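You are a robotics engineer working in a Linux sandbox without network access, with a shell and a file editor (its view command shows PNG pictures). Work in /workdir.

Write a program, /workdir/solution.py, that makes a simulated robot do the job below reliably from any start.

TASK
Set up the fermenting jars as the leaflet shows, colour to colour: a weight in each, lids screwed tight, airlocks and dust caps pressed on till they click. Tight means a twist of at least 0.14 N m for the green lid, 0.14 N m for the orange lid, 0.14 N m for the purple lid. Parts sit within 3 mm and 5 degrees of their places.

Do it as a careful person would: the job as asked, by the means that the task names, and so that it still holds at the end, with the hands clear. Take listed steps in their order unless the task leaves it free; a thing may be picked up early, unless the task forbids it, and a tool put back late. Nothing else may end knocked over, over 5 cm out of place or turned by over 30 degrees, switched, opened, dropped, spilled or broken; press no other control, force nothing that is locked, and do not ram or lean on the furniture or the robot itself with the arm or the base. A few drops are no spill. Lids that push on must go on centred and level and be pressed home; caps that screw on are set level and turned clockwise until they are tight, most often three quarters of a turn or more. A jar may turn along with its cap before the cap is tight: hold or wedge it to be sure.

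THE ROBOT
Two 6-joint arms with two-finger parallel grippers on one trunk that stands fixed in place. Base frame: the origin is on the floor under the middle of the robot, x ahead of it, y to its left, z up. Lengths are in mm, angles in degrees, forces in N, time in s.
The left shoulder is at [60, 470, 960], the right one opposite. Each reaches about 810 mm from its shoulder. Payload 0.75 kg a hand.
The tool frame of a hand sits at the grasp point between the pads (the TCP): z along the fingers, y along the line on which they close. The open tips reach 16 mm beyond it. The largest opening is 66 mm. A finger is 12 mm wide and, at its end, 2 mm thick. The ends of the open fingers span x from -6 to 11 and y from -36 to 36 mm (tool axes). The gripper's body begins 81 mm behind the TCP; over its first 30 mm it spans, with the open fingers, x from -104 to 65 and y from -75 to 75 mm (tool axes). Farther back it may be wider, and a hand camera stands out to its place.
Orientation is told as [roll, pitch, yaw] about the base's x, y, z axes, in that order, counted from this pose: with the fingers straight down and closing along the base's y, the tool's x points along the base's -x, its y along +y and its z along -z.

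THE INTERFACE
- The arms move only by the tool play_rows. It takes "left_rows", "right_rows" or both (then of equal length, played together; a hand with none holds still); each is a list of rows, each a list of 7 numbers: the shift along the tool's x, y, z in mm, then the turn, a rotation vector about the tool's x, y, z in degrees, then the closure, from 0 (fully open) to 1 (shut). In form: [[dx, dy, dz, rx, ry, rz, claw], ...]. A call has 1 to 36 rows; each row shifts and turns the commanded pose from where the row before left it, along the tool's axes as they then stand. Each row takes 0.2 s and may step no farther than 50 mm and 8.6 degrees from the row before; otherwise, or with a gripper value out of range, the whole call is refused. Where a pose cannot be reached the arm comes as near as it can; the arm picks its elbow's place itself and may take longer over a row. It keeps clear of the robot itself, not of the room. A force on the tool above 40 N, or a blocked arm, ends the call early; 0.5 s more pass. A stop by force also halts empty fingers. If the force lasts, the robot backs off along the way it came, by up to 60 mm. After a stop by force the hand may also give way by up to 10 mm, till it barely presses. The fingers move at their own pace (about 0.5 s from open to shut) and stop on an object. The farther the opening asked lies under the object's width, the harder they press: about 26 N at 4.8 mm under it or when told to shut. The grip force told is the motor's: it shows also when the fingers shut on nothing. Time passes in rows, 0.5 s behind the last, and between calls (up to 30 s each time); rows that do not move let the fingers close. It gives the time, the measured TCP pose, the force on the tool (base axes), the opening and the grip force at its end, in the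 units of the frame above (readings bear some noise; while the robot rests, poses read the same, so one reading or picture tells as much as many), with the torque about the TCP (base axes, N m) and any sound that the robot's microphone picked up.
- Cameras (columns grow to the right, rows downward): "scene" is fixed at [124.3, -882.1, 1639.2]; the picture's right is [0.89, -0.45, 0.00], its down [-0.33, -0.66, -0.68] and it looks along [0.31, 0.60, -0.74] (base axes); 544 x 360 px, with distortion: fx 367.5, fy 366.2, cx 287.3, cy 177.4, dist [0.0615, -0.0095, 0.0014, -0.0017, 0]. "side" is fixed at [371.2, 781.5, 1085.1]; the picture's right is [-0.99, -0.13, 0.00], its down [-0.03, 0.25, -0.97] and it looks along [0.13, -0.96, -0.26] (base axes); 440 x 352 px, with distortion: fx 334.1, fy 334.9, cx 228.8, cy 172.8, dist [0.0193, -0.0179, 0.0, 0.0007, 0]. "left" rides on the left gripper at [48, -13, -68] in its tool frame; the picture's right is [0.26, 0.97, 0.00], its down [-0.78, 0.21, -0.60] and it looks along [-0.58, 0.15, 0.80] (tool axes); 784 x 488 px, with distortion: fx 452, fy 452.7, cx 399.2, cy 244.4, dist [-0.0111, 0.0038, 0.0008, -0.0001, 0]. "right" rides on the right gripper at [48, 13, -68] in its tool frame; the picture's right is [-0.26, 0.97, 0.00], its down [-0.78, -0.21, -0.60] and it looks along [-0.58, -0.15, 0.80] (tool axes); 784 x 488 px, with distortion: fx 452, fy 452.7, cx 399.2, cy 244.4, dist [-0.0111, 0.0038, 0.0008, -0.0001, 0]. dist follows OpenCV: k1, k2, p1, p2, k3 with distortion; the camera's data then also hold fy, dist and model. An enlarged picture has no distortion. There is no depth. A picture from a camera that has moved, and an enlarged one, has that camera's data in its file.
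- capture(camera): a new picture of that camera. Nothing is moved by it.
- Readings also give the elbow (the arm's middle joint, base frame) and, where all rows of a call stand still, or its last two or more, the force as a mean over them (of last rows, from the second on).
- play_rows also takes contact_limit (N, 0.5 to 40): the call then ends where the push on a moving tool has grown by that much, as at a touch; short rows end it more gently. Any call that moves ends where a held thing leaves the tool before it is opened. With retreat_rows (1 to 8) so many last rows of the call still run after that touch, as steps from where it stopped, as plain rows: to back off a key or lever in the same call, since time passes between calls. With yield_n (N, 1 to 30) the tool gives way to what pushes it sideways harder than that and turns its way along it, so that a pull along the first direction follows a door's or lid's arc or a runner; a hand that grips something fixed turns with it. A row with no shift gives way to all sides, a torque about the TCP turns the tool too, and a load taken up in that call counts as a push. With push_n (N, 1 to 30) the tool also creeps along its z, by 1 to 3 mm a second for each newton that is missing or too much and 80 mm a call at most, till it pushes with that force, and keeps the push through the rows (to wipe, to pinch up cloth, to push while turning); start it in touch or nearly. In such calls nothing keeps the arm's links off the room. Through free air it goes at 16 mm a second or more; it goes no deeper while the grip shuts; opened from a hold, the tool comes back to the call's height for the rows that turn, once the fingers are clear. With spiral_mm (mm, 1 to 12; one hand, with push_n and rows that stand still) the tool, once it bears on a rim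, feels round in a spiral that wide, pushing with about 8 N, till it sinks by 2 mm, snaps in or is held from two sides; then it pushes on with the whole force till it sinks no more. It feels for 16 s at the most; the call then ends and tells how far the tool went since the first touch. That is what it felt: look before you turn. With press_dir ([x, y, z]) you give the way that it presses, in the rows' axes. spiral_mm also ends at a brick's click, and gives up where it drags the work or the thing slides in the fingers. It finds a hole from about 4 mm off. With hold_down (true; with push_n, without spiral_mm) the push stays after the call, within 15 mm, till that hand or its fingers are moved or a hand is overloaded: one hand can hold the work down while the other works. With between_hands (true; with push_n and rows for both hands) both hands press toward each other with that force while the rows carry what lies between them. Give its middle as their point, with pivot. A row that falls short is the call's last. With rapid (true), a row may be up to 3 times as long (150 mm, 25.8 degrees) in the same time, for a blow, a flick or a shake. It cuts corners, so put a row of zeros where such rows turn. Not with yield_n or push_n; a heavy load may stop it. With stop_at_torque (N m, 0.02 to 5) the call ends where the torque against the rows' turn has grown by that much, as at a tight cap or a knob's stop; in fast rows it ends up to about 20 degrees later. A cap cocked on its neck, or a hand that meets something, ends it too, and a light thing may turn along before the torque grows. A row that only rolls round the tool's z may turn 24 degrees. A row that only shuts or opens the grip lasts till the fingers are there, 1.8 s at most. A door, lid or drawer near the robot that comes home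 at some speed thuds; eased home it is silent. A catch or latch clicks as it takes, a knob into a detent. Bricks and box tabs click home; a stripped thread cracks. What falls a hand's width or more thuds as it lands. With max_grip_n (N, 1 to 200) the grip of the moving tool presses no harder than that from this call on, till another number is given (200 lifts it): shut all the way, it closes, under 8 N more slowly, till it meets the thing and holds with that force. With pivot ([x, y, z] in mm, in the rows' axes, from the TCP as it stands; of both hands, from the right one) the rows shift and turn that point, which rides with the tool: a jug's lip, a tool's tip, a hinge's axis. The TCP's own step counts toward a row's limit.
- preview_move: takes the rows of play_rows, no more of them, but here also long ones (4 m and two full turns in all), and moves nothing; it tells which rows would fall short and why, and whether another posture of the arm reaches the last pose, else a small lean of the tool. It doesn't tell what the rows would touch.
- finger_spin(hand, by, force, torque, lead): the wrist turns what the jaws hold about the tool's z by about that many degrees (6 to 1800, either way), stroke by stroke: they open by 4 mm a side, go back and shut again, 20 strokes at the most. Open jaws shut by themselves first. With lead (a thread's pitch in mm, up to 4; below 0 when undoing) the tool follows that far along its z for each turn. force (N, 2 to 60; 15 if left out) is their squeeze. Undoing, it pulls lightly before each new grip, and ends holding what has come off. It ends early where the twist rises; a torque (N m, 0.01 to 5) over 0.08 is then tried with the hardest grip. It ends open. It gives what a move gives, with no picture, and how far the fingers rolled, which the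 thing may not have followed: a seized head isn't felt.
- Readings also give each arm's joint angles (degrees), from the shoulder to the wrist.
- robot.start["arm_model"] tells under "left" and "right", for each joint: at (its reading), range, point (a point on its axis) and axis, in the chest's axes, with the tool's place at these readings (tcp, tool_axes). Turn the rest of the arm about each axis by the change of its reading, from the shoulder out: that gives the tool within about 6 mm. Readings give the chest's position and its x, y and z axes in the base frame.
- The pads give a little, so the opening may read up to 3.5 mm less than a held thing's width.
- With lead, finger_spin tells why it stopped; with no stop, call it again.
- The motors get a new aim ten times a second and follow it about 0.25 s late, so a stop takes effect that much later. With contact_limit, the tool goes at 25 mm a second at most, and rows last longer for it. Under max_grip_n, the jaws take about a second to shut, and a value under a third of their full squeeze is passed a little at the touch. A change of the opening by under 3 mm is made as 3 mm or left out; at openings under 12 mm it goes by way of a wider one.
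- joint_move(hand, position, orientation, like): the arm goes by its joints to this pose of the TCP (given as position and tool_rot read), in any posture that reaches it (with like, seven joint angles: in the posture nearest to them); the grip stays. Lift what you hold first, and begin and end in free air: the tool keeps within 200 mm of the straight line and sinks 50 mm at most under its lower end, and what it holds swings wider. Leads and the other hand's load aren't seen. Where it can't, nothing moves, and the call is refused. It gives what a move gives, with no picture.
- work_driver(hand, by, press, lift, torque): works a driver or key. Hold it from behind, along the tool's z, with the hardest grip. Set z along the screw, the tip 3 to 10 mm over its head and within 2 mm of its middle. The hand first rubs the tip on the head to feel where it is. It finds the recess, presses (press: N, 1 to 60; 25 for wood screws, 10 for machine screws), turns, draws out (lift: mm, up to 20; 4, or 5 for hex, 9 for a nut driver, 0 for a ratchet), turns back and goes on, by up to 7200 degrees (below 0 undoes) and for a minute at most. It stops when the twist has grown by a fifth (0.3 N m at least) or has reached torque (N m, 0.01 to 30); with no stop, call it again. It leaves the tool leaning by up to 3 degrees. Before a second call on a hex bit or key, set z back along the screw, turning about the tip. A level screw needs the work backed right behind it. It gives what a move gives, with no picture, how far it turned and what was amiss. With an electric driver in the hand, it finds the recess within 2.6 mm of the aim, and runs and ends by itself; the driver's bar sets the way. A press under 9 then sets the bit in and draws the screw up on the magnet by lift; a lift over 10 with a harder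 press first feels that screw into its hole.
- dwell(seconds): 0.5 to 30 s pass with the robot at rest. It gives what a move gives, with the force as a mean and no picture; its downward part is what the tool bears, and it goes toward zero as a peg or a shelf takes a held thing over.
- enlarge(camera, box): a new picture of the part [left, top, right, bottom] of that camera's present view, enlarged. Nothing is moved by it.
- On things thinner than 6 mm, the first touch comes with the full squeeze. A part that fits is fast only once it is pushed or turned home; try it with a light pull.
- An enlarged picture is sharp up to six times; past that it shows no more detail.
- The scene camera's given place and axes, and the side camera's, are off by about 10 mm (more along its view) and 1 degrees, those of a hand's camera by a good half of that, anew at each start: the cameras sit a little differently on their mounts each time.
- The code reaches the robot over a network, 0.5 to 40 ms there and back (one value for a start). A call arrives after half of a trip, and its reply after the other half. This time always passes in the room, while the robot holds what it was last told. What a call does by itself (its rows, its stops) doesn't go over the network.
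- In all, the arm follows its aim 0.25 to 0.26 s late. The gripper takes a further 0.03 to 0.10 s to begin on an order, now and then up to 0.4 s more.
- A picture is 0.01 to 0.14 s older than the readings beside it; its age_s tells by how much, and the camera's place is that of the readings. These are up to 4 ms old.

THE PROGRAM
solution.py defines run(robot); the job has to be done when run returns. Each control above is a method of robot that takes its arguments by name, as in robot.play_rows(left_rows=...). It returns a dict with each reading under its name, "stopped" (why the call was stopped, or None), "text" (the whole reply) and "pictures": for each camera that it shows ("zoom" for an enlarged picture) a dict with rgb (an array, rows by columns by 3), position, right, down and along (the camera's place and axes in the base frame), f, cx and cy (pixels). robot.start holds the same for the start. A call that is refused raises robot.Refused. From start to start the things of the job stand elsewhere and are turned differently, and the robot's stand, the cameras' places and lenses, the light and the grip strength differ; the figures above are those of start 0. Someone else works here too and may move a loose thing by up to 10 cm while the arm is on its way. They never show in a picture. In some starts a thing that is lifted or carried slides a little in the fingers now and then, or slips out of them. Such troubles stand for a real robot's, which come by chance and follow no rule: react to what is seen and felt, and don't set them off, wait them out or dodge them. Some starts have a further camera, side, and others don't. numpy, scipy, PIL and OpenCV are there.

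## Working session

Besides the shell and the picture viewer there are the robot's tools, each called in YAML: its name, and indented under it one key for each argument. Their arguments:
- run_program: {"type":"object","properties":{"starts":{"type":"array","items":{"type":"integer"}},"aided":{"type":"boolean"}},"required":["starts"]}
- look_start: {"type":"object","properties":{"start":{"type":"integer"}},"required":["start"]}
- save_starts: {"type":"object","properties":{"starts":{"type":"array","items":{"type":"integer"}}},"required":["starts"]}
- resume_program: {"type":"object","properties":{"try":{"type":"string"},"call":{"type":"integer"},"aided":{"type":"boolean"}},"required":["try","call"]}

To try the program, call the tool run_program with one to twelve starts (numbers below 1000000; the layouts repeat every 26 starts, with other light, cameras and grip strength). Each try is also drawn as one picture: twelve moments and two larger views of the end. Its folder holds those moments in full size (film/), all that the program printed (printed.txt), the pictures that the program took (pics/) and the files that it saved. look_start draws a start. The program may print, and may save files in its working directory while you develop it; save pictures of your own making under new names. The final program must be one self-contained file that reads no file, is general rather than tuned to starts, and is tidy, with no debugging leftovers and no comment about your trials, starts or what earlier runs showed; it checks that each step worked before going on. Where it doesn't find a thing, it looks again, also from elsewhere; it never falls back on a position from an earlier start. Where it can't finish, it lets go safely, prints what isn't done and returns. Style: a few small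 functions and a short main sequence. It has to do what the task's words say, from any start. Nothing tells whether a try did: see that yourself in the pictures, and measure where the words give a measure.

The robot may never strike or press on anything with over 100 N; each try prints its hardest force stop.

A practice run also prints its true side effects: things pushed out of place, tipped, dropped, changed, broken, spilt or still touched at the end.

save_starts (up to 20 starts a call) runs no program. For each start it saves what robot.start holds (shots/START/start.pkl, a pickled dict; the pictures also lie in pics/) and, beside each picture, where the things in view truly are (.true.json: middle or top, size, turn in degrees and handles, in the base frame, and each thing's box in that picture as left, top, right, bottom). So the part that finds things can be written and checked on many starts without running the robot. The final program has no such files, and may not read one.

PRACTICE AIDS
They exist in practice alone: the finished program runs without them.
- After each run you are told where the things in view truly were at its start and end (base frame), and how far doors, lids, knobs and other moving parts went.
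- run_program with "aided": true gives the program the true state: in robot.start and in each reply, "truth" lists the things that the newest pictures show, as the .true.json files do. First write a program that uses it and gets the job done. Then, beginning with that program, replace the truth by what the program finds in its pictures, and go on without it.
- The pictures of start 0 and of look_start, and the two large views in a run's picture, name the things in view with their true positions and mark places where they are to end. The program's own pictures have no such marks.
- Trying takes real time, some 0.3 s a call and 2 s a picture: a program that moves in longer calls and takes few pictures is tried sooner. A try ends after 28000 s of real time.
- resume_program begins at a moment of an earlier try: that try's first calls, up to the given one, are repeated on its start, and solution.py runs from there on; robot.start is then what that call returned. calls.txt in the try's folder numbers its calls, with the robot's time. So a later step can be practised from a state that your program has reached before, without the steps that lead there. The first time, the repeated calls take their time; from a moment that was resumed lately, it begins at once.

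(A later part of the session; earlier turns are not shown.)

```bash
cd /workdir; ls; wc -l src/*.py; cat mk.sh; cat src/a_geometry.py src/b_arm.py
```

```text
__pycache__
bak
build.sh
dev
mk.sh
pics
runs
shots
solution.py
src
start0
tmp
tools
   93 src/a_geometry.py
  203 src/b_arm.py
  261 src/c_things.py
  306 src/d_vision.py
  158 src/e_bench.py
  545 src/f_steps.py
   16 src/g_main.py
   41 src/hooks.py
  112 src/rec.py
 1735 total
#!/bin/bash
# ./mk.sh final | dev [folder call [steps]]
cd /workdir; cat src/[a-g]_*.py > solution.py
if [ "$1" != final ]; then
  if [ -n "$2" ]; then echo "RESUME, STEPS = ('$2', $3), ${4:-99}" >> solution.py; else echo "RESUME = None" >> solution.py; fi
  cat src/rec.py >> solution.py
fi
python3 -m py_compile solution.py && wc -l solution.py
"""Sets up three fermenting jars as their leaflet shows.

The hand cameras find the parts and, in the same pictures, the errors of the arms. The lids have
to be turned by a hand that points straight down, which the arms can't do where the holder
stands; so the empty holder is brought near, filled step by step and slid back to its place.
Lengths are in mm, angles in degrees, forces in N.
"""
from contextlib import suppress
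from dataclasses import dataclass, field, replace
from itertools import islice, product, takewhile

import cv2
import numpy as np
from scipy.spatial.transform import Rotation

TABLE = 740.0
UP = np.array([0.0, 0.0, 1.0])
FINGERS_DOWN = np.diag([-1.0, 1.0, -1.0])


class Trouble(Exception):
    """A step did not go as it should."""


# ---------------------------------------------------------------- geometry

def rot(vector):
    return cv2.Rodrigues(np.radians(np.array(vector, float)))[0]


def frame(point=(0, 0, 0), turn=np.eye(3)):
    pose = np.eye(4)
    pose[:3, :3], pose[:3, 3] = turn, point
    return pose


def upright(point, yaw=0.0):
    return frame(point, rot(UP * yaw))


def yaw_of(pose):
    return np.degrees(np.arctan2(pose[1, 0], pose[0, 0]))


def inv(pose):
    return frame(-pose[:3, :3].T @ pose[:3, 3], pose[:3, :3].T)


def apply(pose, points):
    return points @ pose[:3, :3].T + pose[:3, 3]


def shifted(pose, shift):
    return frame(pose[:3, 3] + shift, pose[:3, :3])


def raised(pose, by):
    return shifted(pose, UP * by)


def backed(pose, by):
    """A tool pose drawn back along its fingers."""
    return shifted(pose, -by * pose[:3, 2])


def nudged(pose, step):
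    """The pose shifted by step[:3] and turned about its own origin by step[3:]."""
    return frame(pose[:3, 3] + step[:3], rot(step[3:]) @ pose[:3, :3])


def difference(a, b):
    """The step that nudges pose b onto pose a."""
    return np.r_[a[:3, 3] - b[:3, 3], np.degrees(cv2.Rodrigues(a[:3, :3] @ b[:3, :3].T)[0].ravel())]


def attitude(azimuth, tilt):
    """Axes of a hand whose fingers are tilted from the vertical to point toward the azimuth."""
    return rot(UP * azimuth) @ rot([0, -tilt, 0]) @ FINGERS_DOWN


def norm(vector):
    return np.linalg.norm(vector, axis=-1)


def solve(misfit, weights, x, sigma, scale):
    """One robust Gauss-Newton step on misfit(x); sigma holds x near zero, misfits far over scale count little."""
    prior, start, step = np.array(sigma, float) ** -2, misfit(x), np.zeros(len(x))
    slopes = np.array([misfit(x + 1e-3 * axis) - start for axis in np.eye(len(x))]) / 1e-3
    for _ in range(4):
        weighted = slopes * weights / (1 + ((start + step @ slopes) / scale) ** 2) / max(scale / 2, 0.5) ** 2
        step = -np.linalg.solve(weighted @ slopes.T + np.diag(prior), weighted @ start + prior * x)
    return x + step


# ---------------------------------------------------------------- arms

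LINKS = [(0, 0, 0), (0, 0, 0), (59.55, 0, 300), (0, 0, 200), (0, 0, 100), (0, 0, 104.7)]
JOINT_RANGE = np.array([(-170, -100, 12, -145, 9, -170), (170, 70, 172, 145, 121, 170)])   # as far as it is used
STIFFNESS = np.radians([43, 238, 227, 78, 80, 10.4])     # N m per degree
FRICTION = np.array([28, 20, 19, 8, 5, 33]) / 100        # degrees by which a moving joint trails
GEAR_LOSS = 0.45                                         # and what it trails more for each degree that it is bent
JOINT_STEP = np.array([3.5, 4, 5, 7, 6, 8])              # degrees per row
WRIST = 199.7                                            # from the wrist's middle to the TCP
WIDEST = 66.0
FINGER = np.array([[(x, y, z) for x in xs for y in ys] for z, xs, ys in   # cross-sections, y from the pad outward
                   [(16, (-2.4, 7.4), (0, 2.1)), (-14, (-13, 13.6), (3, 15)), (-28, (-18, 19), (4, 19)), (-42, (-24, 29), (5, 27)),
                    (-55, (-27, 29), (5, 28))]])


class Arm:
    """One arm, commanded in joint angles so that sag, friction and pushes can be allowed for."""

    def __init__(self, robot, side):
        self.robot, self.side = robot, side
        self.sign = sign = -1 if side == "left" else 1
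        self.shoulder = frame([60, -470 * sign, 960])
        self.axes = np.array([(0, 0, sign), (0, 1, 0), (0, 1, 0)] + [(0, 0, sign), (0, 1, 0), (0, 0, sign)], float)
        camera_axes = [[-0.256 * sign, 0.9667, 0], [-0.7757, -0.2055 * sign, -0.5967], [-0.5768, -0.1527 * sign, 0.8024]]
        self.mount = frame([47.55, 12.46 * sign, -68.07], Rotation.from_matrix(camera_axes).as_matrix().T)
        self.optics = robot.start["pictures"][side]
        self.errors = np.zeros(18)   # of the joints' zeros, the shoulder's pose and the camera's mount
        self.opening, self.load, self.heard = WIDEST, 0.0, ""
        self.held = None             # the thing in the fingers
        self.took = None             # the tool pose at which that was taken
        self.read(robot.start)
        self.command = self.q

    def chain(self, q):
        poses = [np.eye(4)]
        for link, axis, angle in zip(LINKS, self.axes, q):
            poses.append(poses[-1] @ frame(link, rot(axis * angle)))
        return poses[1:] + [poses[-1] @ frame([0, 0, 95])]

    def jacobian(self, q):
        chain = self.chain(q)
        axes = np.array([pose[:3, :3] @ axis for pose, axis in zip(chain, self.axes)])
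        levers = np.array([chain[-1][:3, 3] - pose[:3, 3] for pose in chain[:-1]]) / 1000
        return np.hstack([np.cross(axes, levers), axes]).T

    def tool(self, q, errors=None):
        """Where the tool truly is at these joint readings."""
        errors = self.errors if errors is None else errors
        return nudged(self.shoulder, errors[6:12]) @ self.chain(q + errors[:6])[-1]

    def lens(self, errors=None):
        """The hand camera's pose in the tool frame."""
        return nudged(np.eye(4), (self.errors if errors is None else errors)[12:]) @ self.mount

    @property
    def pose(self):
        return self.tool(self.q)

    def bearing(self, point):
        return np.degrees(np.arctan2(point[1] - self.shoulder[1, 3], point[0] - self.shoulder[0, 3]))

    def joints(self, pose, near=None, reach=603):
        """The joint readings at this tool pose, or None where the arm can't take it."""
        pose = inv(nudged(self.shoulder, self.errors[6:12])) @ pose
        wrist = pose[:3, 3] - WRIST * pose[:3, 2]
        upper, fore, crank = 305.85, 300.0, 11.227
        if not 170 < norm(wrist) < reach:
            return None
        bend = np.arccos((wrist @ wrist - upper ** 2 - fore ** 2) / (2 * upper * fore))
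        swing = np.degrees(np.arctan2(wrist[1], wrist[0]))
        pitch = np.degrees(np.arctan2(norm(wrist[:2]), wrist[2])
                           - np.arctan2(fore * np.sin(bend), upper + fore * np.cos(bend)))
        hand = (rot(UP * swing) @ rot([0, pitch + np.degrees(bend), 0])).T @ pose[:3, :3]
        wrist_angles = np.degrees([self.sign * np.arctan2(hand[1, 2], hand[0, 2]), np.arccos(np.clip(hand[2, 2], -1, 1)),
                                   self.sign * np.arctan2(hand[2, 1], -hand[2, 0])])
        q = np.r_[self.sign * swing, pitch - crank, np.degrees(bend) + crank, wrist_angles] - self.errors[:6]
        if near is not None:
            q[5] = near[5] + (q[5] - near[5] + 180) % 360 - 180
        return q if (q > JOINT_RANGE[0]).all() and (q < JOINT_RANGE[1]).all() else None

    def read(self, reply):
        """Takes the readings over; the tool's pose refines the more coarsely told joint angles."""
        side = self.side
        q = np.delete(reply[side + "_joint angles"], 2)
        axes = Rotation.from_euler("xyz", reply[side + "_tool_rot"], degrees=True).as_matrix() @ FINGERS_DOWN
        rest = difference(frame(reply[side + "_position"], axes), self.shoulder @ self.chain(q)[-1])
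        slopes = self.jacobian(q) * np.repeat([np.radians(1000), 1], 3)[:, None]
        self.q = q + np.linalg.solve(slopes.T @ slopes + np.eye(6), slopes.T @ rest)
        self.gap, self.twist = reply[side + "_finger_gap"], reply[side + "_moment"][2]
        self.heard += str(reply.get("heard") or "")

    def sag(self, q):
        """Degrees by which the arm's own weight bends each joint."""
        chain = self.chain(q)
        at = [pose[:3, 3] for pose in chain]
        weights = [(2, 0.2 * at[1] + 0.8 * at[2], 6.4), (3, (at[2] + at[3]) / 2, 1.5), (4, (at[3] + at[4]) / 2, 1.9),
                   (6, apply(chain[-1], np.array([-10, 0, -105])), 5.3)]
        levers = [sum((centre - at[joint]) * weight for link, centre, weight in weights if link > joint) for joint in range(6)]
        axes = [pose[:3, :3] @ axis for pose, axis in zip(chain, self.axes)]
        return (np.cross(levers, UP) * axes).sum(1) / 1000 / STIFFNESS

    def aim(self, q, heading, force):
        """The command that brings the joints to q, moving the way of heading's signs, with the tool exerting force."""
        bend = self.sag(q) + self.jacobian(q)[:3].T @ (np.array(force, float) + UP * self.load) / STIFFNESS
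        return q + bend + np.sign(heading) * (FRICTION + GEAR_LOSS * np.abs(bend))

    def call(self, control, **arguments):
        """Runs one of the robot's controls; raises Trouble where that is refused or ends early."""
        try:
            reply = control(**arguments)
        except self.robot.Refused as refusal:
            raise Trouble(f"a move of the {self.side} arm was refused: {refusal}") from None
        self.read(reply)
        if reply["stopped"] or "approached as far" in reply["text"]:
            self.command = self.q + self.sag(self.q)
            raise Trouble(f"the {self.side} arm was stopped: {reply['stopped'] or 'out of reach'}")

    def jump(self, q):
        """A move by the joints through free air, after which the command is known exactly."""
        command = self.aim(q, np.round(q - self.q), (0, 0, 0))
        pose = self.shoulder @ self.chain(command)[-1]
        angles = Rotation.from_matrix(pose[:3, :3] @ FINGERS_DOWN).as_euler("xyz", degrees=True)
        self.call(self.robot.joint_move, hand=self.side, position=pose[:3, 3].tolist(), orientation=angles.tolist(),
                  like=np.insert(command, 2, 0).tolist())
        self.command = command

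    def play(self, commands):
        """Plays the joint commands as rows."""
        poses = [self.chain(q)[-1] for q in [self.command, *commands]]
        rows = [[*difference(inv(a) @ b, np.eye(4)).tolist(), 1 - self.opening / WIDEST] for a, b in zip(poses, poses[1:])]
        for first in range(0, len(rows), 36):
            self.call(self.robot.play_rows, **{self.side + "_rows": rows[first:first + 36]})
            self.command = commands[:first + 36][-1]

    def follow(self, path, force=(0, 0, 0), rest=2):
        """Moves through the joint angles of the path, about one a row."""
        commands, reached, heading = [self.command], self.q, np.zeros(6)
        for q in path:
            moves = np.abs(q - reached) > 0.08
            heading, reached = np.where(moves, q - reached, heading), np.where(moves, q, reached)
            last, command = commands[-1], self.aim(q, heading, force)
            step = difference(self.chain(command)[-1], self.chain(last)[-1])
            parts = int(max(norm(step[:3]) / 45, norm(step[3:]) / 8.2, np.abs(command - last).max() / 8)) + 1
            commands += list(np.linspace(last, command, parts + 1)[1:])
        self.play(commands[1:] + [commands[-1]] * rest)

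    def line(self, start, goal, step=25):
        """The eased straight path from the joint angles start to the pose goal, or None."""
        begin = self.tool(start)
        way = difference(goal, begin)
        count = int(max(norm(way[:3]) / step, norm(way[3:]) / min(6, step / 3))) + 1
        path = [start]
        for part in eased(count):
            path.append(self.joints(nudged(begin, way * part), path[-1], reach=605.5))
            if path[-1] is None or np.abs(path[-1] - path[-2]).max() > 25:
                return None
        return path[1:]

    def ascent(self, start, height):
        """The path from the joint angles start up to a height, drawn in where the reach ends; or None."""
        begin, path = self.tool(start), [start]
        rise = max(0, height - begin[2, 3])
        for part in eased(int(np.ceil(rise / 25))):
            pose = shifted(begin, UP * rise * part)
            wrist = (backed(pose, WRIST) - nudged(self.shoulder, self.errors[6:12]))[:3, 3]
            inward = min(0, np.sqrt(599 ** 2 - wrist[2] ** 2) / norm(wrist[:2]) - 1) * wrist * (1, 1, 0)
            path.append(self.joints(shifted(pose, inward), path[-1]))
            if path[-1] is None:
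                return None
        return path

    def move(self, goal, step=25, force=(0, 0, 0)):
        path = self.line(self.q, goal, step)
        if path is None:
            raise Trouble(f"the {self.side} arm can't take a straight way")
        self.follow(path, force)

    def rise(self, by):
        self.follow(self.ascent(self.q, self.pose[2, 3] + by) or [self.q])

    def settle(self, goal, axes=np.eye(3)[:2], within=1.2):
        """Corrects a miss of the goal along these axes."""
        for _ in range(3):
            if norm(axes @ (self.pose - goal)[:3, 3]) > within:
                self.move(goal)

    def grip(self, opening):
        self.opening = opening
        self.play([self.command] * 3)


def eased(count):
    """Fractions of a way that start and end gently."""
    if count < 3:
        return np.arange(1, count + 1) / count
    return (1 - np.cos(np.linspace(0, np.pi, int(count * 1.4) + 1)[1:])) / 2


def swing(start, goal):
    """The eased path that is straight in the joints."""
    return [start + (goal - start) * part for part in eased(int(np.max(np.abs(goal - start) / JOINT_STEP)) + 1)]
```

```bash
cd /workdir; cat src/c_things.py src/d_vision.py
```

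```text
# ---------------------------------------------------------------- the things and their outlines
#
# An outline is an array with a row for each point on a visible edge: the point, the edge's
# tangent, the direction out of the surface, the mix of red, green and blue that drops in that
# direction, and the edge's role.

COLOURS = ("green", "orange", "purple")   # in the order of the holder's wells
HUES = {"green": (62, 160), "orange": (4, 44), "purple": (245, 345)}
TINT = {"green": (-0.5, 1, -0.5), "orange": (0.6, 0, -0.6), "purple": (0.5, -1, 0.5), "white": (0.6, 0.2, -0.1)}
RINGS = {**TINT, "orange": (1.5, -1.95, 0.45)}   # against the holder's wood
LIGHT, BLUE, WOOD = np.full(3, 1 / 3), np.array([0, 0, 1]), (1, 0, -1)
FAINT, PLAIN, PAINTED = 0, 1, 2   # may not show; must show; must show, with the thing's colour inside
WELL_PITCH, HOLDER_HALF = 95.0, np.array([150, 47.5])


def edges(points, *columns):
    vectors = [np.broadcast_to(column, points.shape) for column in columns[:3]]
    return np.column_stack([points, *vectors, np.full(len(points), columns[3])])


def arc(eye, radius, z, part, signal, role=PLAIN, count=20, centre=(0, 0)):
    """The near or far part of a level circle as seen from the eye, or all of it."""
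    toward = eye[:2] - centre
    half = np.arccos(min(radius / norm(toward), 1))
    low, high = {"near": (0.12 - half, half - 0.12), "far": (half + 0.12, 2 * np.pi - half - 0.12), "all": (0, 2 * np.pi)}[part]
    count = max(0, int(count * (high - low) / np.pi))
    angles = np.arctan2(toward[1], toward[0]) + low + (high - low) * (np.arange(count) + 0.5) / max(count, 1)
    out = np.column_stack([np.cos(angles), np.sin(angles), 0 * angles])
    return edges(out * radius + [*centre, z], out[:, [1, 0, 2]] * [-1, 1, 0], out, signal, role)


def straight(a, b, out, signal, role=PLAIN, count=12):
    return edges(np.linspace(a, b, 2 * count + 1)[1::2], np.subtract(b, a), out, signal, role)


def flanks(eye, radius, low, high, signal, role=PLAIN, count=3):
    """The two side lines of an upright cylinder."""
    count *= bool(norm(eye[:2]) > 1.3 * radius)
    angles = np.arctan2(eye[1], eye[0]) + np.arccos(min(radius / norm(eye[:2]), 1)) * np.array([-1, 1])
    outs = np.column_stack([np.cos(angles), np.sin(angles), 0 * angles])
    return np.vstack([straight(out * radius + UP * low, out * radius + UP * high, out, signal, role, count) for out in outs])


def drum(eye, thing, radius, low, high, signal, role, count=20, chamfer=0.0):
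    """A solid cylinder. Off the table it is seen at flat angles, at which its top may glare."""
    steep = eye[2] - high > norm(eye[:2])
    top = (radius, high - chamfer) if steep else (radius - chamfer, high)
    return np.vstack([arc(eye, *top, "far", signal, FAINT if thing.on and not steep else role, count),
                      arc(eye, radius, low, "near", signal, role, count),
                      flanks(eye, radius, low, high - chamfer, signal, role, count // 7)])


def hidden(points, eye, centre, radius, low, high):
    """Which points an upright cylinder hides from the eye."""
    ray = eye - points
    rise = np.where(np.abs(ray[:, 2]) < 1e-6, 1e-6, ray[:, 2])
    enter, leave = np.sort([(low - points[:, 2]) / rise, (high - points[:, 2]) / rise], axis=0).clip(0, 1)
    nearest = np.clip(((centre - points[:, :2]) * ray[:, :2]).sum(1) / norm(ray[:, :2]) ** 2, enter, leave)
    return (leave > enter) & (norm(points[:, :2] + nearest[:, None] * ray[:, :2] - centre) < radius)


def holder_outline(eye, thing):
    parts = [arc(eye, 37.3, 30, "all", RINGS[colour], FAINT if colour == "orange" else PLAIN, 14, (WELL_PITCH * (n - 1), 0))
             for n, colour in enumerate(COLOURS)]
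    for axis, side in product((0, 1), (-1, 1)):
        out, along = np.eye(3)[axis] * side, np.eye(3)[1 - axis] * (HOLDER_HALF[1 - axis] - 3)
        middle = out * HOLDER_HALF[axis] + UP * (30 if eye @ out < HOLDER_HALF[axis] else 0)
        parts.append(straight(middle - along, middle + along, out, WOOD, PLAIN if middle[2] else FAINT, 8 + 12 * axis))
    outline = np.vstack(parts)
    for jar in thing.bears:
        outline = outline[~hidden(outline[:, :3], eye, jar.local[:2, 3], 32, 6, 120)]
    return outline


def jar_outline(eye, thing):
    colour = thing.colour
    if thing.seated and eye[2] - 110 > 0.7 * norm(eye[:2]):   # from above, go by the glass rim
        return np.vstack([arc(eye, 26, 110, "all", BLUE, PLAIN), arc(eye, 23, 110, "near", (1, 0, -1), PLAIN)])
    food = {"green": (0.3, 0.7, -1), "orange": TINT["orange"], "purple": (1, -1, 0)}[colour]
    band = np.array({"green": (-1, 0.8, 0), "orange": TINT["orange"], "purple": (-0.3, -0.5, 1)}[colour])
    ends = [arc(eye, 26.6, 4.6, "near" if eye[2] > 4.6 else "far", food, PLAIN, 14),
            arc(eye, 26.6, 82, "far" if eye[2] > 82 else "near", food, PLAIN if norm(eye) < 300 or thing.fallen else FAINT, 14)]
    parts = [flanks(eye, 26.6, 5, 42, food, PLAIN, 5), *ends, flanks(eye, 30.2, 55.8, 70, band, PAINTED, 4)]
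    if thing.fallen:
        parts.append(flanks(eye, 26, 97, 108, BLUE, FAINT))
    else:
        parts.append(arc(eye, 26.6, 82, "near", (0, 0.3, 0.5), FAINT, 14))
    if colour != "orange":
        parts += [arc(eye, 30.2, 55.8, "near", band * np.sign(eye[2] - 55.8), PLAIN if thing.fallen else PAINTED),
                  arc(eye, 30.2, 70, "near", -band * np.sign(eye[2] - 70))]
    return np.vstack([part[part[:, 2] > 30 * thing.seated] for part in parts])


def weight_outline(eye, thing):
    signal = BLUE if thing.on else TINT["white"]
    disc = arc(eye, 21.2, 6, "far", signal, PLAIN if thing.on else PAINTED)
    if not thing.seated:
        disc = np.vstack([disc, arc(eye, 21.2, 0.5, "near", signal, PLAIN if thing.on else FAINT),
                          arc(eye, 21.2, 6, "near", BLUE, FAINT)])
    knob = arc(eye, 5.5, 26, "near", LIGHT, PLAIN if isinstance(thing.on, Arm) else FAINT, 12)
    return np.vstack([disc[~hidden(disc[:, :3], eye, 0, 9, 7, 28)], knob])


def lid_outline(eye, thing):
    tint = np.array(TINT[thing.colour])
    rim = np.vstack([drum(eye, thing, 30, 0, 16.2, tint, PAINTED), arc(eye, 30, 16.2, "near", 0.7 * LIGHT, FAINT)])
    return np.vstack([rim[~hidden(rim[:, :3], eye, 0, 13, 16, 29.5)], drum(eye, thing, 11.3, 16.2, 28, -tint, PLAIN, 14)])


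def airlock_outline(eye, thing):
    tint = np.array((1, -1, 0) if thing.colour == "orange" else TINT[thing.colour])
    parts = [arc(eye, 15.7, 25.3, "near", -tint, PLAIN, 16), arc(eye, 15.7, 25.3, "far", tint, FAINT, 10),
             arc(eye, 15.5, 72, "all", LIGHT, FAINT, 10), arc(eye, 13, 72, "all", -LIGHT, FAINT, 10)]
    if not thing.seated:
        return np.vstack([*parts, arc(eye, 15.7, 15.6, "near", tint, PAINTED, 16), flanks(eye, 15.7, 15.6, 25.3, tint)])
    lid = lid_outline(eye + UP * AIRLOCK.seat_z, thing)   # against which the collar doesn't show
    lid[:, 2] -= AIRLOCK.seat_z
    return np.vstack([*parts, lid[~hidden(lid[:, :3], eye, 0, 17, 15, 72)]])


def cap_outline(eye, thing):
    return np.vstack([drum(eye, thing, 19.5, 0, 18, TINT[thing.colour], PAINTED, chamfer=1.5),
                      arc(eye, 18, 18, "near", LIGHT, FAINT)])


def fingers_outline(gap):
    lines = [((7.7, 2.7, 14.4), (12.3, 12.4, -8), (1, 0, 0)), ((5.6, 0, 15.92), (-0.6, 0, 15.92), (0, -1, 0)),
             ((-3.1, 0.2, 13.9), (-15.9, 3.76, -22), (-1, -1, 0))]
    return np.vstack([straight(*(np.array(line) + [(0, gap / 2, 0), (0, gap / 2, 0), (0, 0, 0)]) * (1, side, 1), -LIGHT)
                      for line in lines for side in (-1, 1)])


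@dataclass(eq=False)
class Kind:
    name: str
    outline: callable
    radius: float
    height: float
    paint_z: float            # height of the middle of its coloured surface
    grip_z: float             # height of the pads above its foot
    width: float = 0.0        # the opening that reads when it is held
    opening: float = WIDEST   # the opening to take it with
    weight: float = 0.0
    rest_z: float = TABLE     # where its foot is before it is taken
    side: str = "right"       # the arm that usually fits it
    tilts: tuple = (0,)       # tilts of the hand that suit it, the best first
    base: "Kind" = None       # what it goes on
    seat_z: float = 0.0       # height of its foot above the foot of that, when home
    travel: float = 0.0       # how far it goes down from the first touch till it is home

    @property
    def home_z(self):
        return self.base.home_z + self.seat_z if self.base else TABLE


HOLDER = Kind("holder", holder_outline, 47.5, 30, 30, grip_z=23, weight=6.5, tilts=(35, 40, 45, 30, 50, 20, 60))
JAR = Kind("jar", jar_outline, 30, 110, 63, grip_z=78, width=59, weight=3.3, side="left",
           tilts=(35, 40, 30, 45, 50), base=HOLDER, seat_z=6, travel=24)
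WEIGHT = Kind("weight", weight_outline, 21, 26, 7, grip_z=19, width=13, opening=23, weight=0.4,
              tilts=(0, 10), base=JAR, seat_z=82, travel=28)
LID = Kind("lid", lid_outline, 30, 28, 14, grip_z=10, width=57.5, tilts=(0, 10, 20, 30), base=JAR, seat_z=97, travel=13)
AIRLOCK = Kind("airlock", airlock_outline, 16, 72, 21, grip_z=42, width=29, opening=48, rest_z=TABLE + 6,
               tilts=(20, 25, 30, 35, 40, 45, 50, 54, 57, 60, 63, 65, 67, 70), base=LID, seat_z=14, travel=14)
CAP = Kind("dust cap", cap_outline, 19.5, 18, 15, grip_z=12, width=37, opening=58, side="left",
           tilts=(20, 25, 30, 35, 40, 45, 50), base=AIRLOCK, seat_z=59, travel=13)


@dataclass(eq=False)
class Thing:
    kind: Kind
    colour: str
    on: object = None         # the thing or the arm that bears it, if not the table
    local: np.ndarray = None  # the pose of its foot on that, or in the base frame
    target: "Thing" = None    # what it belongs on
    origin: "Thing" = None    # itself as it stood when it was last taken
    bears: list = field(default_factory=list)
    done: bool = False

    def __str__(self):
        if self.kind is WEIGHT:
            return f"weight for the {self.target}"
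        return self.kind.name if self.kind is HOLDER else f"{self.colour} {self.kind.name}"

    @property
    def pose(self):
        return self.local if self.on is None else self.on.pose @ self.local

    @property
    def at(self):
        return self.pose[:3, 3]

    @property
    def seated(self):
        return isinstance(self.on, Thing)

    @property
    def fallen(self):
        return self.local is not None and self.pose[2, 2] < 0.5

    @property
    def perched(self):
        """Whether it is the holder, lying on something that it has dropped onto."""
        return self.kind is HOLDER and self.local is not None and self.at[2] > TABLE + 3.5

    @property
    def seat(self):
        """Where its foot belongs."""
        return self.seat_at(self.target.pose) if self.kind is JAR else self.target.at + UP * self.kind.seat_z

    def seat_at(self, place):
        """Where its foot would belong with the holder at this place."""
        if self.kind is JAR:
            return apply(place, np.array([WELL_PITCH * (COLOURS.index(self.colour) - 1), 0, JAR.seat_z]))
        return self.target.seat_at(place) + UP * self.kind.seat_z

    def put(self, pose, on):
        if self.seated:
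            self.on.bears.remove(self)
        self.on, self.local = on, pose if on is None else inv(on.pose) @ pose
        if self.seated:
            on.bears.append(self)


@dataclass
class Block:
    """An obstacle: a rectangle with rounded sides that reaches from the table up to top."""
    pose: np.ndarray
    half: tuple
    radius: float
    top: float

    def distance(self, points):
        flat = np.abs((points[..., :2] - self.pose[:2, 3]) @ self.pose[:2, :2]) - self.half
        side, above = norm(flat.clip(0)) + flat.max(-1).clip(max=0) - self.radius, points[..., 2] - self.top
        return np.where((side > 0) & (above > 0), np.hypot(side, above), np.maximum(side, above))


ON_ITS_SIDE = frame([-JAR.height / 2, 0, 0], rot([0, 90, 0]))


def lying(middle, heading):
    """The pose of a jar that lies on the table with its mouth toward the heading."""
    return upright([*middle[:2], TABLE + JAR.radius], heading) @ ON_ITS_SIDE


def perches(holder):
    """The poses, about its place, in which the holder may lie on small things."""
    leans = [(0, 0, 26), (0, 0, 18), (0, 4, 11), (0, -4, 11)] + [(roll, 0, 0.8 * abs(roll)) for roll in (-27, -19, -11, 11, 19, 27)]
    return [upright([holder.at[0] + ahead, holder.at[1], TABLE + z], yaw_of(holder.pose) + turn) @ frame(turn=rot([roll, pitch, 0]))
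            for (roll, pitch, z), ahead, turn in product(leans, (-30, 30), range(-15, 16, 3))]


def footprint(thing):
    top = thing.at[2] + thing.kind.height
    if thing.fallen:
        return Block(thing.pose @ inv(ON_ITS_SIDE), (JAR.height / 2, JAR.radius), 0, TABLE + 2 * JAR.radius)
    if thing.kind is HOLDER:
        return Block(thing.pose, HOLDER_HALF, 0, top)
    return Block(frame(thing.at), (0, 0), thing.kind.radius, top)


# ---------------------------------------------------------------- seeing

WORK_AREA = np.array([(250, -640), (900, 420)])
GOOD = 0.7   # share of an outline that has to be found
ROUGHLY_THERE = np.array([30, 30, 25, 5, 5, 1e-3])
STANDING = np.array([12, 12, 0.7, 0.3, 0.3, 3])
ASKEW = np.array([12, 12, 10, 8, 4, 3])
AROUND = [(0, 0, 0), (4, 0, 0), (-4, 0, 0), (0, 4, 0), (0, -4, 0)]


@dataclass
class Match:
    """An outline fitted to a picture: the pose, and the edge pixels found for its points."""
    pose: np.ndarray
    quality: float
    points: np.ndarray = None
    pixels: np.ndarray = None
    normals: np.ndarray = None
    weights: np.ndarray = None


class Camera:
    """What a hand's camera would see at some joint angles."""

    def __init__(self, arm, q, gap):
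        self.arm, self.q, self.gap, self.lens = arm, q, gap, arm.optics
        self.free = np.ones(self.lens["rgb"].shape[:2], np.uint8)
        for side, n in product((-1, 1), range(len(FINGER) - 1)):
            corners = (FINGER[n:n + 2].reshape(-1, 3) + (0, gap / 2, 0)) * (1, side, 1)
            hull = cv2.convexHull(np.int32(self.pixels(inv(arm.lens()), corners).clip(-3000, 3000)))
            cv2.fillPoly(self.free, [hull], 0)
            cv2.polylines(self.free, [hull], True, 0, 11)
        self.pose = arm.tool(q) @ arm.lens()

    def pixels(self, pose, points):
        """Where points appear that are given in a frame with this pose in the camera's."""
        lens, points = self.lens, apply(pose, points)
        x, y = (points[..., n] / np.maximum(points[..., 2], 1) for n in (0, 1))
        k1, k2, p1, p2 = lens["dist"][:4]
        r2 = np.minimum(x * x + y * y, 3)
        radial = 1 + k1 * r2 + k2 * r2 * r2
        x, y = x * radial + 2 * p1 * x * y + p2 * (r2 + 2 * x * x), y * radial + p1 * (r2 + 2 * y * y) + 2 * p2 * x * y
        return np.stack([x * lens["f"] + lens["cx"], y * lens["fy"] + lens["cy"]], -1)

    def shows(self, pixels):
        return (sample(self.free, pixels) > 0) & (pixels > 3).all(-1) & (pixels < np.array(self.free.shape[::-1]) - 4).all(-1)
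< truncated lines 309-314 >
...:, n:n + 3]) - pixels for n in (3, 6))
        normals = along[:, ::-1] * (-1, 1) / (norm(along)[:, None] + 1e-12)
        return pixels, normals * np.sign((normals * out).sum(1))[:, None]

    def visible(self, thing, pose, others):
        """The part of the thing's outline that nothing hides, and what share of the sure edges that is."""
        eye = self.pose[:3, 3]
        outline = thing.kind.outline(apply(inv(pose), eye), thing)
        points = apply(pose, outline[:, :3])
        seen = self.shows(self.pixels(inv(self.pose), points))
        for other in others:
            if other not in (thing, thing.on) and other.kind is not HOLDER and not (thing.kind is HOLDER and other.seated):
                foot = other.at if other.on is not self.arm else apply(self.arm.tool(self.q), other.local[:3, 3])
                seen &= ~hidden(points, eye, foot[:2], other.kind.radius + 1.5, foot[2], foot[2] + other.kind.height + 1)
        sure = outline[:, 12] != FAINT
        return outline[seen], (seen & sure).sum() / max(sure.sum(), 1)


def sample(image, pixels):
    column, row = np.moveaxis(np.rint(pixels).astype(int), -1, 0)
    return image.reshape(-1, *image.shape[2:]).take(np.ravel_multi_index((row, column), image.shape[:2], mode="clip"), 0)


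def paint_masks(rgb):
    """For each of the parts' colours, the pixels that may have it."""
    hue, saturation, value = np.moveaxis(cv2.cvtColor(rgb, cv2.COLOR_RGB2HSV), -1, 0)
    masks = {colour: (hue > low) & (hue < high) & (saturation > 0.2) & (value > 25) for colour, (low, high) in HUES.items()}
    around = cv2.resize(cv2.medianBlur(np.uint8(value[::4, ::4]), 41), value.shape[::-1])
    masks["white"] = (saturation < 0.25) & (value > np.minimum(1.12 * around, 240))
    return masks


class View(Camera):
    """A picture from a hand's camera."""

    def __init__(self, arm, rgb=None):
        super().__init__(arm, arm.q, arm.gap)
        if rgb is None:
            rgb = arm.robot.capture(camera=arm.side)["pictures"][arm.side]["rgb"]
        self.rgb = cv2.GaussianBlur(np.float32(rgb), (0, 0), 0.8)
        self.paint = paint_masks(self.rgb)
        self.slopes = np.stack(np.gradient(cv2.GaussianBlur(self.rgb, (0, 0), 3)[::2, ::2], axis=(1, 0)), -1) / 2

    def find_edges(self, pose, outline, reach):
        """For each point, the strongest fitting edge within reach pixels across the outline."""
        pixels, normals = self.project(pose, outline)
        offsets = np.arange(-reach - 1.5, reach + 1.6, 0.5)
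        probes = np.float32(pixels[:, None] + offsets[:, None] * normals[:, None])
        colours = cv2.remap(self.rgb, probes, None, cv2.INTER_LINEAR, borderMode=cv2.BORDER_REPLICATE)
        signal = (colours * outline[:, None, 9:12]).sum(2)
        drop, offsets = (signal[:, :-4] - signal[:, 4:]) / 2, offsets[2:-2]
        best = (drop * (1 - 0.4 * np.abs(offsets) / reach))[:, 1:-1].argmax(1) + 1
        before, peak, after = (drop[np.arange(len(best)), best + n] for n in (-1, 0, 1))
        offset = offsets[best] + 0.5 * np.clip((before - after) / (2 * (before - 2 * peak + after) - 1e-9), -1, 1)
        return pixels + offset[:, None] * normals, normals, np.clip(peak / 2 - 0.7, 0, 1)

    def misfit(self, pose_in_camera, match):
        return ((self.pixels(pose_in_camera, match.points) - match.pixels) * match.normals).sum(1)

    def fit(self, thing, guess, sigma, others=(), reaches=(9, 5, 3, 2)):
        """Fits the thing's outline, moving it from the guess by about sigma along and about its own axes."""
        pivot, to_camera, step = frame(UP * thing.kind.grip_z), inv(self.pose), np.zeros(6)
        moved = lambda step: guess @ nudged(pivot, step) @ inv(pivot)
        sigma = sigma[[2, 1, 0, 5, 4, 3]] if thing.fallen else sigma
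        zoom = max(1.0, 200 / norm(apply(to_camera @ guess, UP * thing.kind.paint_z)))
        for reach in np.round(zoom * np.array(reaches)):
            outline, _ = self.visible(thing, moved(step), others)
            if (outline[:, 12] != FAINT).sum() < 8:
                return Match(guess, 0.0)
            match = Match(None, 0.0, outline[:, :3], *self.find_edges(moved(step), outline, reach))
            step = solve(lambda x: self.misfit(to_camera @ moved(x), match), match.weights / 4 / zoom ** 2, step, sigma, reach / 3)
        match.pose, role = moved(step), outline[:, 12]
        found = (np.abs(self.misfit(to_camera @ match.pose, match)) < 1.1 * zoom) & (match.weights > 0.1)
        if thing.colour in self.paint:
            found &= (role != PAINTED) | sample(self.paint[thing.colour], match.pixels - 3 * zoom * match.normals)
        match.quality = found[role != FAINT].mean()
        return match

    def best_fit(self, thing, shifts, sigma, others=()):
        """The first sure fit from the thing's supposed place moved by each of the shifts, or else the best one."""
        matches = []
        for shift in shifts:
            matches.append(self.fit(thing, shifted(thing.pose, shift), sigma, others))
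            if matches[-1].quality > 0.9:
                break
        return max(matches, key=lambda match: match.quality + 0.1 * (match is matches[0]))

    def seeds(self, thing):
        """Places on the table from which the thing would show its colour somewhere in the picture."""
        rows, columns = np.nonzero(cv2.erode(np.uint8(self.paint[thing.colour]) * self.free, np.ones((3, 3))))
        rays = np.column_stack([(columns - self.lens["cx"]) / self.lens["f"], (rows - self.lens["cy"]) / self.lens["fy"],
                                np.ones(len(rows))]) @ self.pose[:3, :3].T
        ranges = (thing.kind.rest_z + thing.kind.paint_z - self.pose[2, 3]) / np.minimum(rays[:, 2], -1e-3)
        spots = self.pose[:2, 3] + ranges[:, None] * rays[:, :2]
        spots = spots[(ranges * norm(rays) < 480) & (spots > WORK_AREA[0]).all(1) & (spots < WORK_AREA[1]).all(1)]
        cells, counts = np.unique(spots // 40 @ (1, 1j), return_counts=True)
        return [(cell.real * 40 + 20, cell.imag * 40 + 20, thing.kind.rest_z) for cell in cells[counts > 30]]

    def best_near(self, thing, seed):
        """The score and pose at which the thing's outline best lies on the picture's edges, around a seed."""
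        outline = thing.kind.outline(apply(inv(seed), self.pose[:3, 3]), thing)
        outline = outline[outline[:, 12] != FAINT][::2]
        shifts = np.mgrid[-32:33:4, -32:33:4, :1].reshape(3, -1).T
        pixels = self.pixels(inv(self.pose), apply(seed, outline[:, :3]) + shifts[:, None])
        mixes = outline[:, 9:12, None] * self.project(seed, outline)[1][:, None]
        scores = np.clip(-np.einsum("spcd,pcd->sp", sample(self.slopes, pixels / 2), mixes) / 3, -0.5, 1) * self.shows(pixels)
        scores = scores.sum(1) / max(len(outline), 1) * (1.5 if thing.kind is HOLDER else 1)
        return scores.max(), shifted(seed, shifts[scores.argmax()])

    def detect(self, thing, sigma, others=()):
        """The poses, apart from the other things, at which a thing like this is in the picture, the surest first."""
        blocks = [footprint(other) for other in others if other.on is None and not thing.perched]
        apart = lambda point, by: all(block.distance(np.array(point)) > by for block in blocks)
        seeds = [seed for seed in self.seeds(thing) if apart(seed, -10)]
        guesses = [upright(seed) for seed in seeds]
        if thing.perched:
            guesses, sigma = perches(thing), ASKEW
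        elif thing.kind is HOLDER:
            seeds = seeds[::3] + ([] if thing.local is None else [thing.at])
            guesses = [upright(seed, yaw) for seed, yaw in product(seeds, range(-135, -44, 3))]
        elif thing.fallen:
            guesses = [lying(seed, heading) for seed, heading in product(seeds, range(0, 360, 10))]
        tried, matches = [], []
        for score, pose in sorted((self.best_near(thing, guess) for guess in guesses), key=lambda peak: -peak[0]):
            new = all(norm(pose[:3, 3] - other) > 12 for other in tried)
            if score > 0.35 and len(tried) < 5 and new and apart(pose[:3, 3], thing.kind.radius - 10):
                tried.append(pose[:3, 3])
                match = self.fit(thing, pose, sigma, reaches=(12, 8, 5, 3, 2))
                level = abs(match.pose[2, 3] - pose[2, 3]) < sigma[2] + 2
                sure = match.quality > (0.88 if thing.kind is HOLDER else GOOD)
                if sure and level and self.visible(thing, match.pose, ())[1] > enough(thing):
                    matches.append(match)
        return sorted(matches, key=lambda match: -match.quality)


def enough(thing):
    """The share of a thing's outline that has to be in view to go by it."""
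    return 0.3 if thing.kind is HOLDER else 0.55


def fit_mount(arm, views):
    """Finds where the camera truly sits on the hand from the open fingers' outline in its pictures."""
    view, outline = View(arm, np.mean([view.rgb for view in views], axis=0)), fingers_outline(views[0].gap)
    shifts = np.mgrid[-18:19:1.5, -13.5:14:1.5, -24:25:1.5].reshape(3, -1).T
    slopes = np.stack(np.gradient(cv2.GaussianBlur(view.rgb.mean(2), (0, 0), 5), axis=(1, 0)), -1)
    slopes = sample(slopes, view.pixels(inv(arm.mount), outline[:, :3] - shifts[:, None]))
    scores = np.tanh((slopes * view.project(arm.pose, outline)[1]).sum(2) / 3).sum(1)
    fits = []
    for shift in shifts[np.argsort(-scores)[:12]]:
        step = np.r_[shift, 0, 0, 0]
        for reach in (14, 7, 3, 2):
            match = Match(None, 0.0, outline[:, :3], *view.find_edges(view.pose @ inv(nudged(arm.mount, step)), outline, reach))
            misfit = lambda x: view.misfit(inv(nudged(arm.mount, x)), match)
            step = solve(misfit, match.weights, step, [7, 7, 8, 0.6, 0.6, 0.6], reach / 3)
        fits.append((match.weights @ np.exp(-misfit(step) ** 2), step))
    arm.mount = nudged(arm.mount, max(fits, key=lambda fit: fit[0])[1])
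    for view in views:
        Camera.__init__(view, arm, view.q, view.gap)


ARM_ERRORS = np.r_[1.5, 1, 1, 3, 3, 3, 5, 5, 5, 0.5, 0.5, 0.5, 0.4, 0.3, 0.3, 0.4, 0.4, 0.4]


def adjust(arms, sightings, scales):
    """Fits the arms' errors and the things' places to all sightings (view, thing, match) at once."""
    things = list(dict.fromkeys(thing for _, thing, _ in sightings))
    views = list(dict.fromkeys(view for view, _, _ in sightings))
    weights = np.concatenate([match.weights / 3 for _, _, match in sightings])
    sigma = np.r_[ARM_ERRORS, ARM_ERRORS, np.ravel([(50, 50, 5 if thing.kind is HOLDER else 1e-3) for thing in things])]

    def unpack(x):
        steps = x[36:].reshape(-1, 3)
        return (dict(zip(arms, x[:36].reshape(2, 18))),
                {thing: nudged(thing.pose, np.r_[step[:2], 0, 0, 0, step[2]]) for thing, step in zip(things, steps)})

    def misfit(x):
        errors, poses = unpack(x)
        to_camera = {view: inv(view.arm.tool(view.q, errors[view.arm]) @ view.arm.lens(errors[view.arm])) for view in views}
        return np.concatenate([view.misfit(to_camera[view] @ poses[thing], match) for view, thing, match in sightings])

    x = np.r_[arms[0].errors, arms[1].errors, np.zeros(3 * len(things))]
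    for scale in scales:
        x = solve(misfit, weights, x, sigma, scale)
    errors, poses = unpack(x)
    for arm in arms:
        arm.errors = errors[arm]
    for thing in things:
        thing.put(poses[thing], None)
    for view in views:
        view.pose = view.arm.tool(view.q) @ view.arm.lens()


def sightings_of(things, views, others):
    """All good fits of the things, at their known places, in the views."""
    in_view = [(view, thing) for view, thing in product(views, things)
               if norm(view.pose[:3, 3] - thing.at) < 480 and view.visible(thing, thing.pose, others)[1] > enough(thing)]
    fits = [(view, thing, view.fit(thing, thing.pose, STANDING, others)) for view, thing in in_view]
    return [fit for fit in fits if fit[2].quality > GOOD], len(fits)


def stack(thing, **changes):
    """Copies of the thing, so changed, and of all that rests on it."""
    copy = replace(thing, **changes)
    return [copy] + [above for part in thing.bears for above in stack(part, on=copy)]


def find(thing, views, others):
    """Puts the thing where the views agree best that it stands with all it bears; tells whether there is such a place."""
    best, tried, ways = 0.0, [], [thing]
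    others = [other for other in others if other is not thing and not (thing.bears and other.seated)]
    if thing.kind is JAR and thing.local is not None:   # it may have fallen over
        ways = [replace(thing, local=pose) for pose in (upright(thing.at), lying(thing.at, 0))]
    elif thing.kind is HOLDER and thing.local is not None and not thing.bears:
        ways = [replace(thing, local=upright([*thing.at[:2], z], yaw_of(thing.pose))) for z in (TABLE, TABLE + 10)]
    for view in views:
        poses = [match.pose for way in ways for match in view.detect(way, STANDING, others)]
        if thing.bears:   # one well looks much like the next
            poses = [pose @ frame([n * WELL_PITCH, 0, 0]) for pose in poses for n in (0, -1, 1)]
        for pose in poses:
            if all(norm(pose[:3, 3] - spot) > 10 for spot in tried):
                tried.append(pose[:3, 3])
                group = stack(thing, on=None, local=pose)
                good, count = sightings_of(group, views, others + group[1:])
                support = sum(fit[2].quality for fit in good) - 0.4 * count - 0.7 * bool(thing.bears)
                if support > best:
                    best = support
                    thing.put(pose, None)
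        if best > 1:
            break
    return best > 0


def calibrate(arms, things, views):
    """Finds the things and the arms' errors: roughly from the plainest things, then finely from all."""
    for arm in arms:
        fit_mount(arm, [view for view in views if view.arm is arm])
    sightings = []
    for thing in things:
        if thing.kind in (LID, CAP) or (thing.kind is JAR and thing.colour != "orange"):
            seen = [(view, thing, match) for view in views for match in view.detect(thing, ROUGHLY_THERE)[:1]]
            if seen:
                spots = np.array([match.pose[:2, 3] for _, _, match in seen])
                support = (norm(spots - spots[:, None]) < 70) @ [(match.quality - GOOD) ** 2 for _, _, match in seen]
                thing.put(frame([*spots[support.argmax()], TABLE]), None)
                sightings += [fit for fit, spot in zip(seen, spots) if norm(spot - thing.at[:2]) < 70]
    adjust(arms, sightings, (100, 40, 20, 10, 5, 3))
    for thing in things:
        known = [other for other in things if other.local is not None]
        if thing.local is None or not sightings_of([thing], views, known)[0]:
            thing.local = None
            find(thing, views, known)
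    known = [thing for thing in things if thing.local is not None]
    adjust(arms, sightings_of(known, views, known)[0], (8, 4, 2, 1.5))
```

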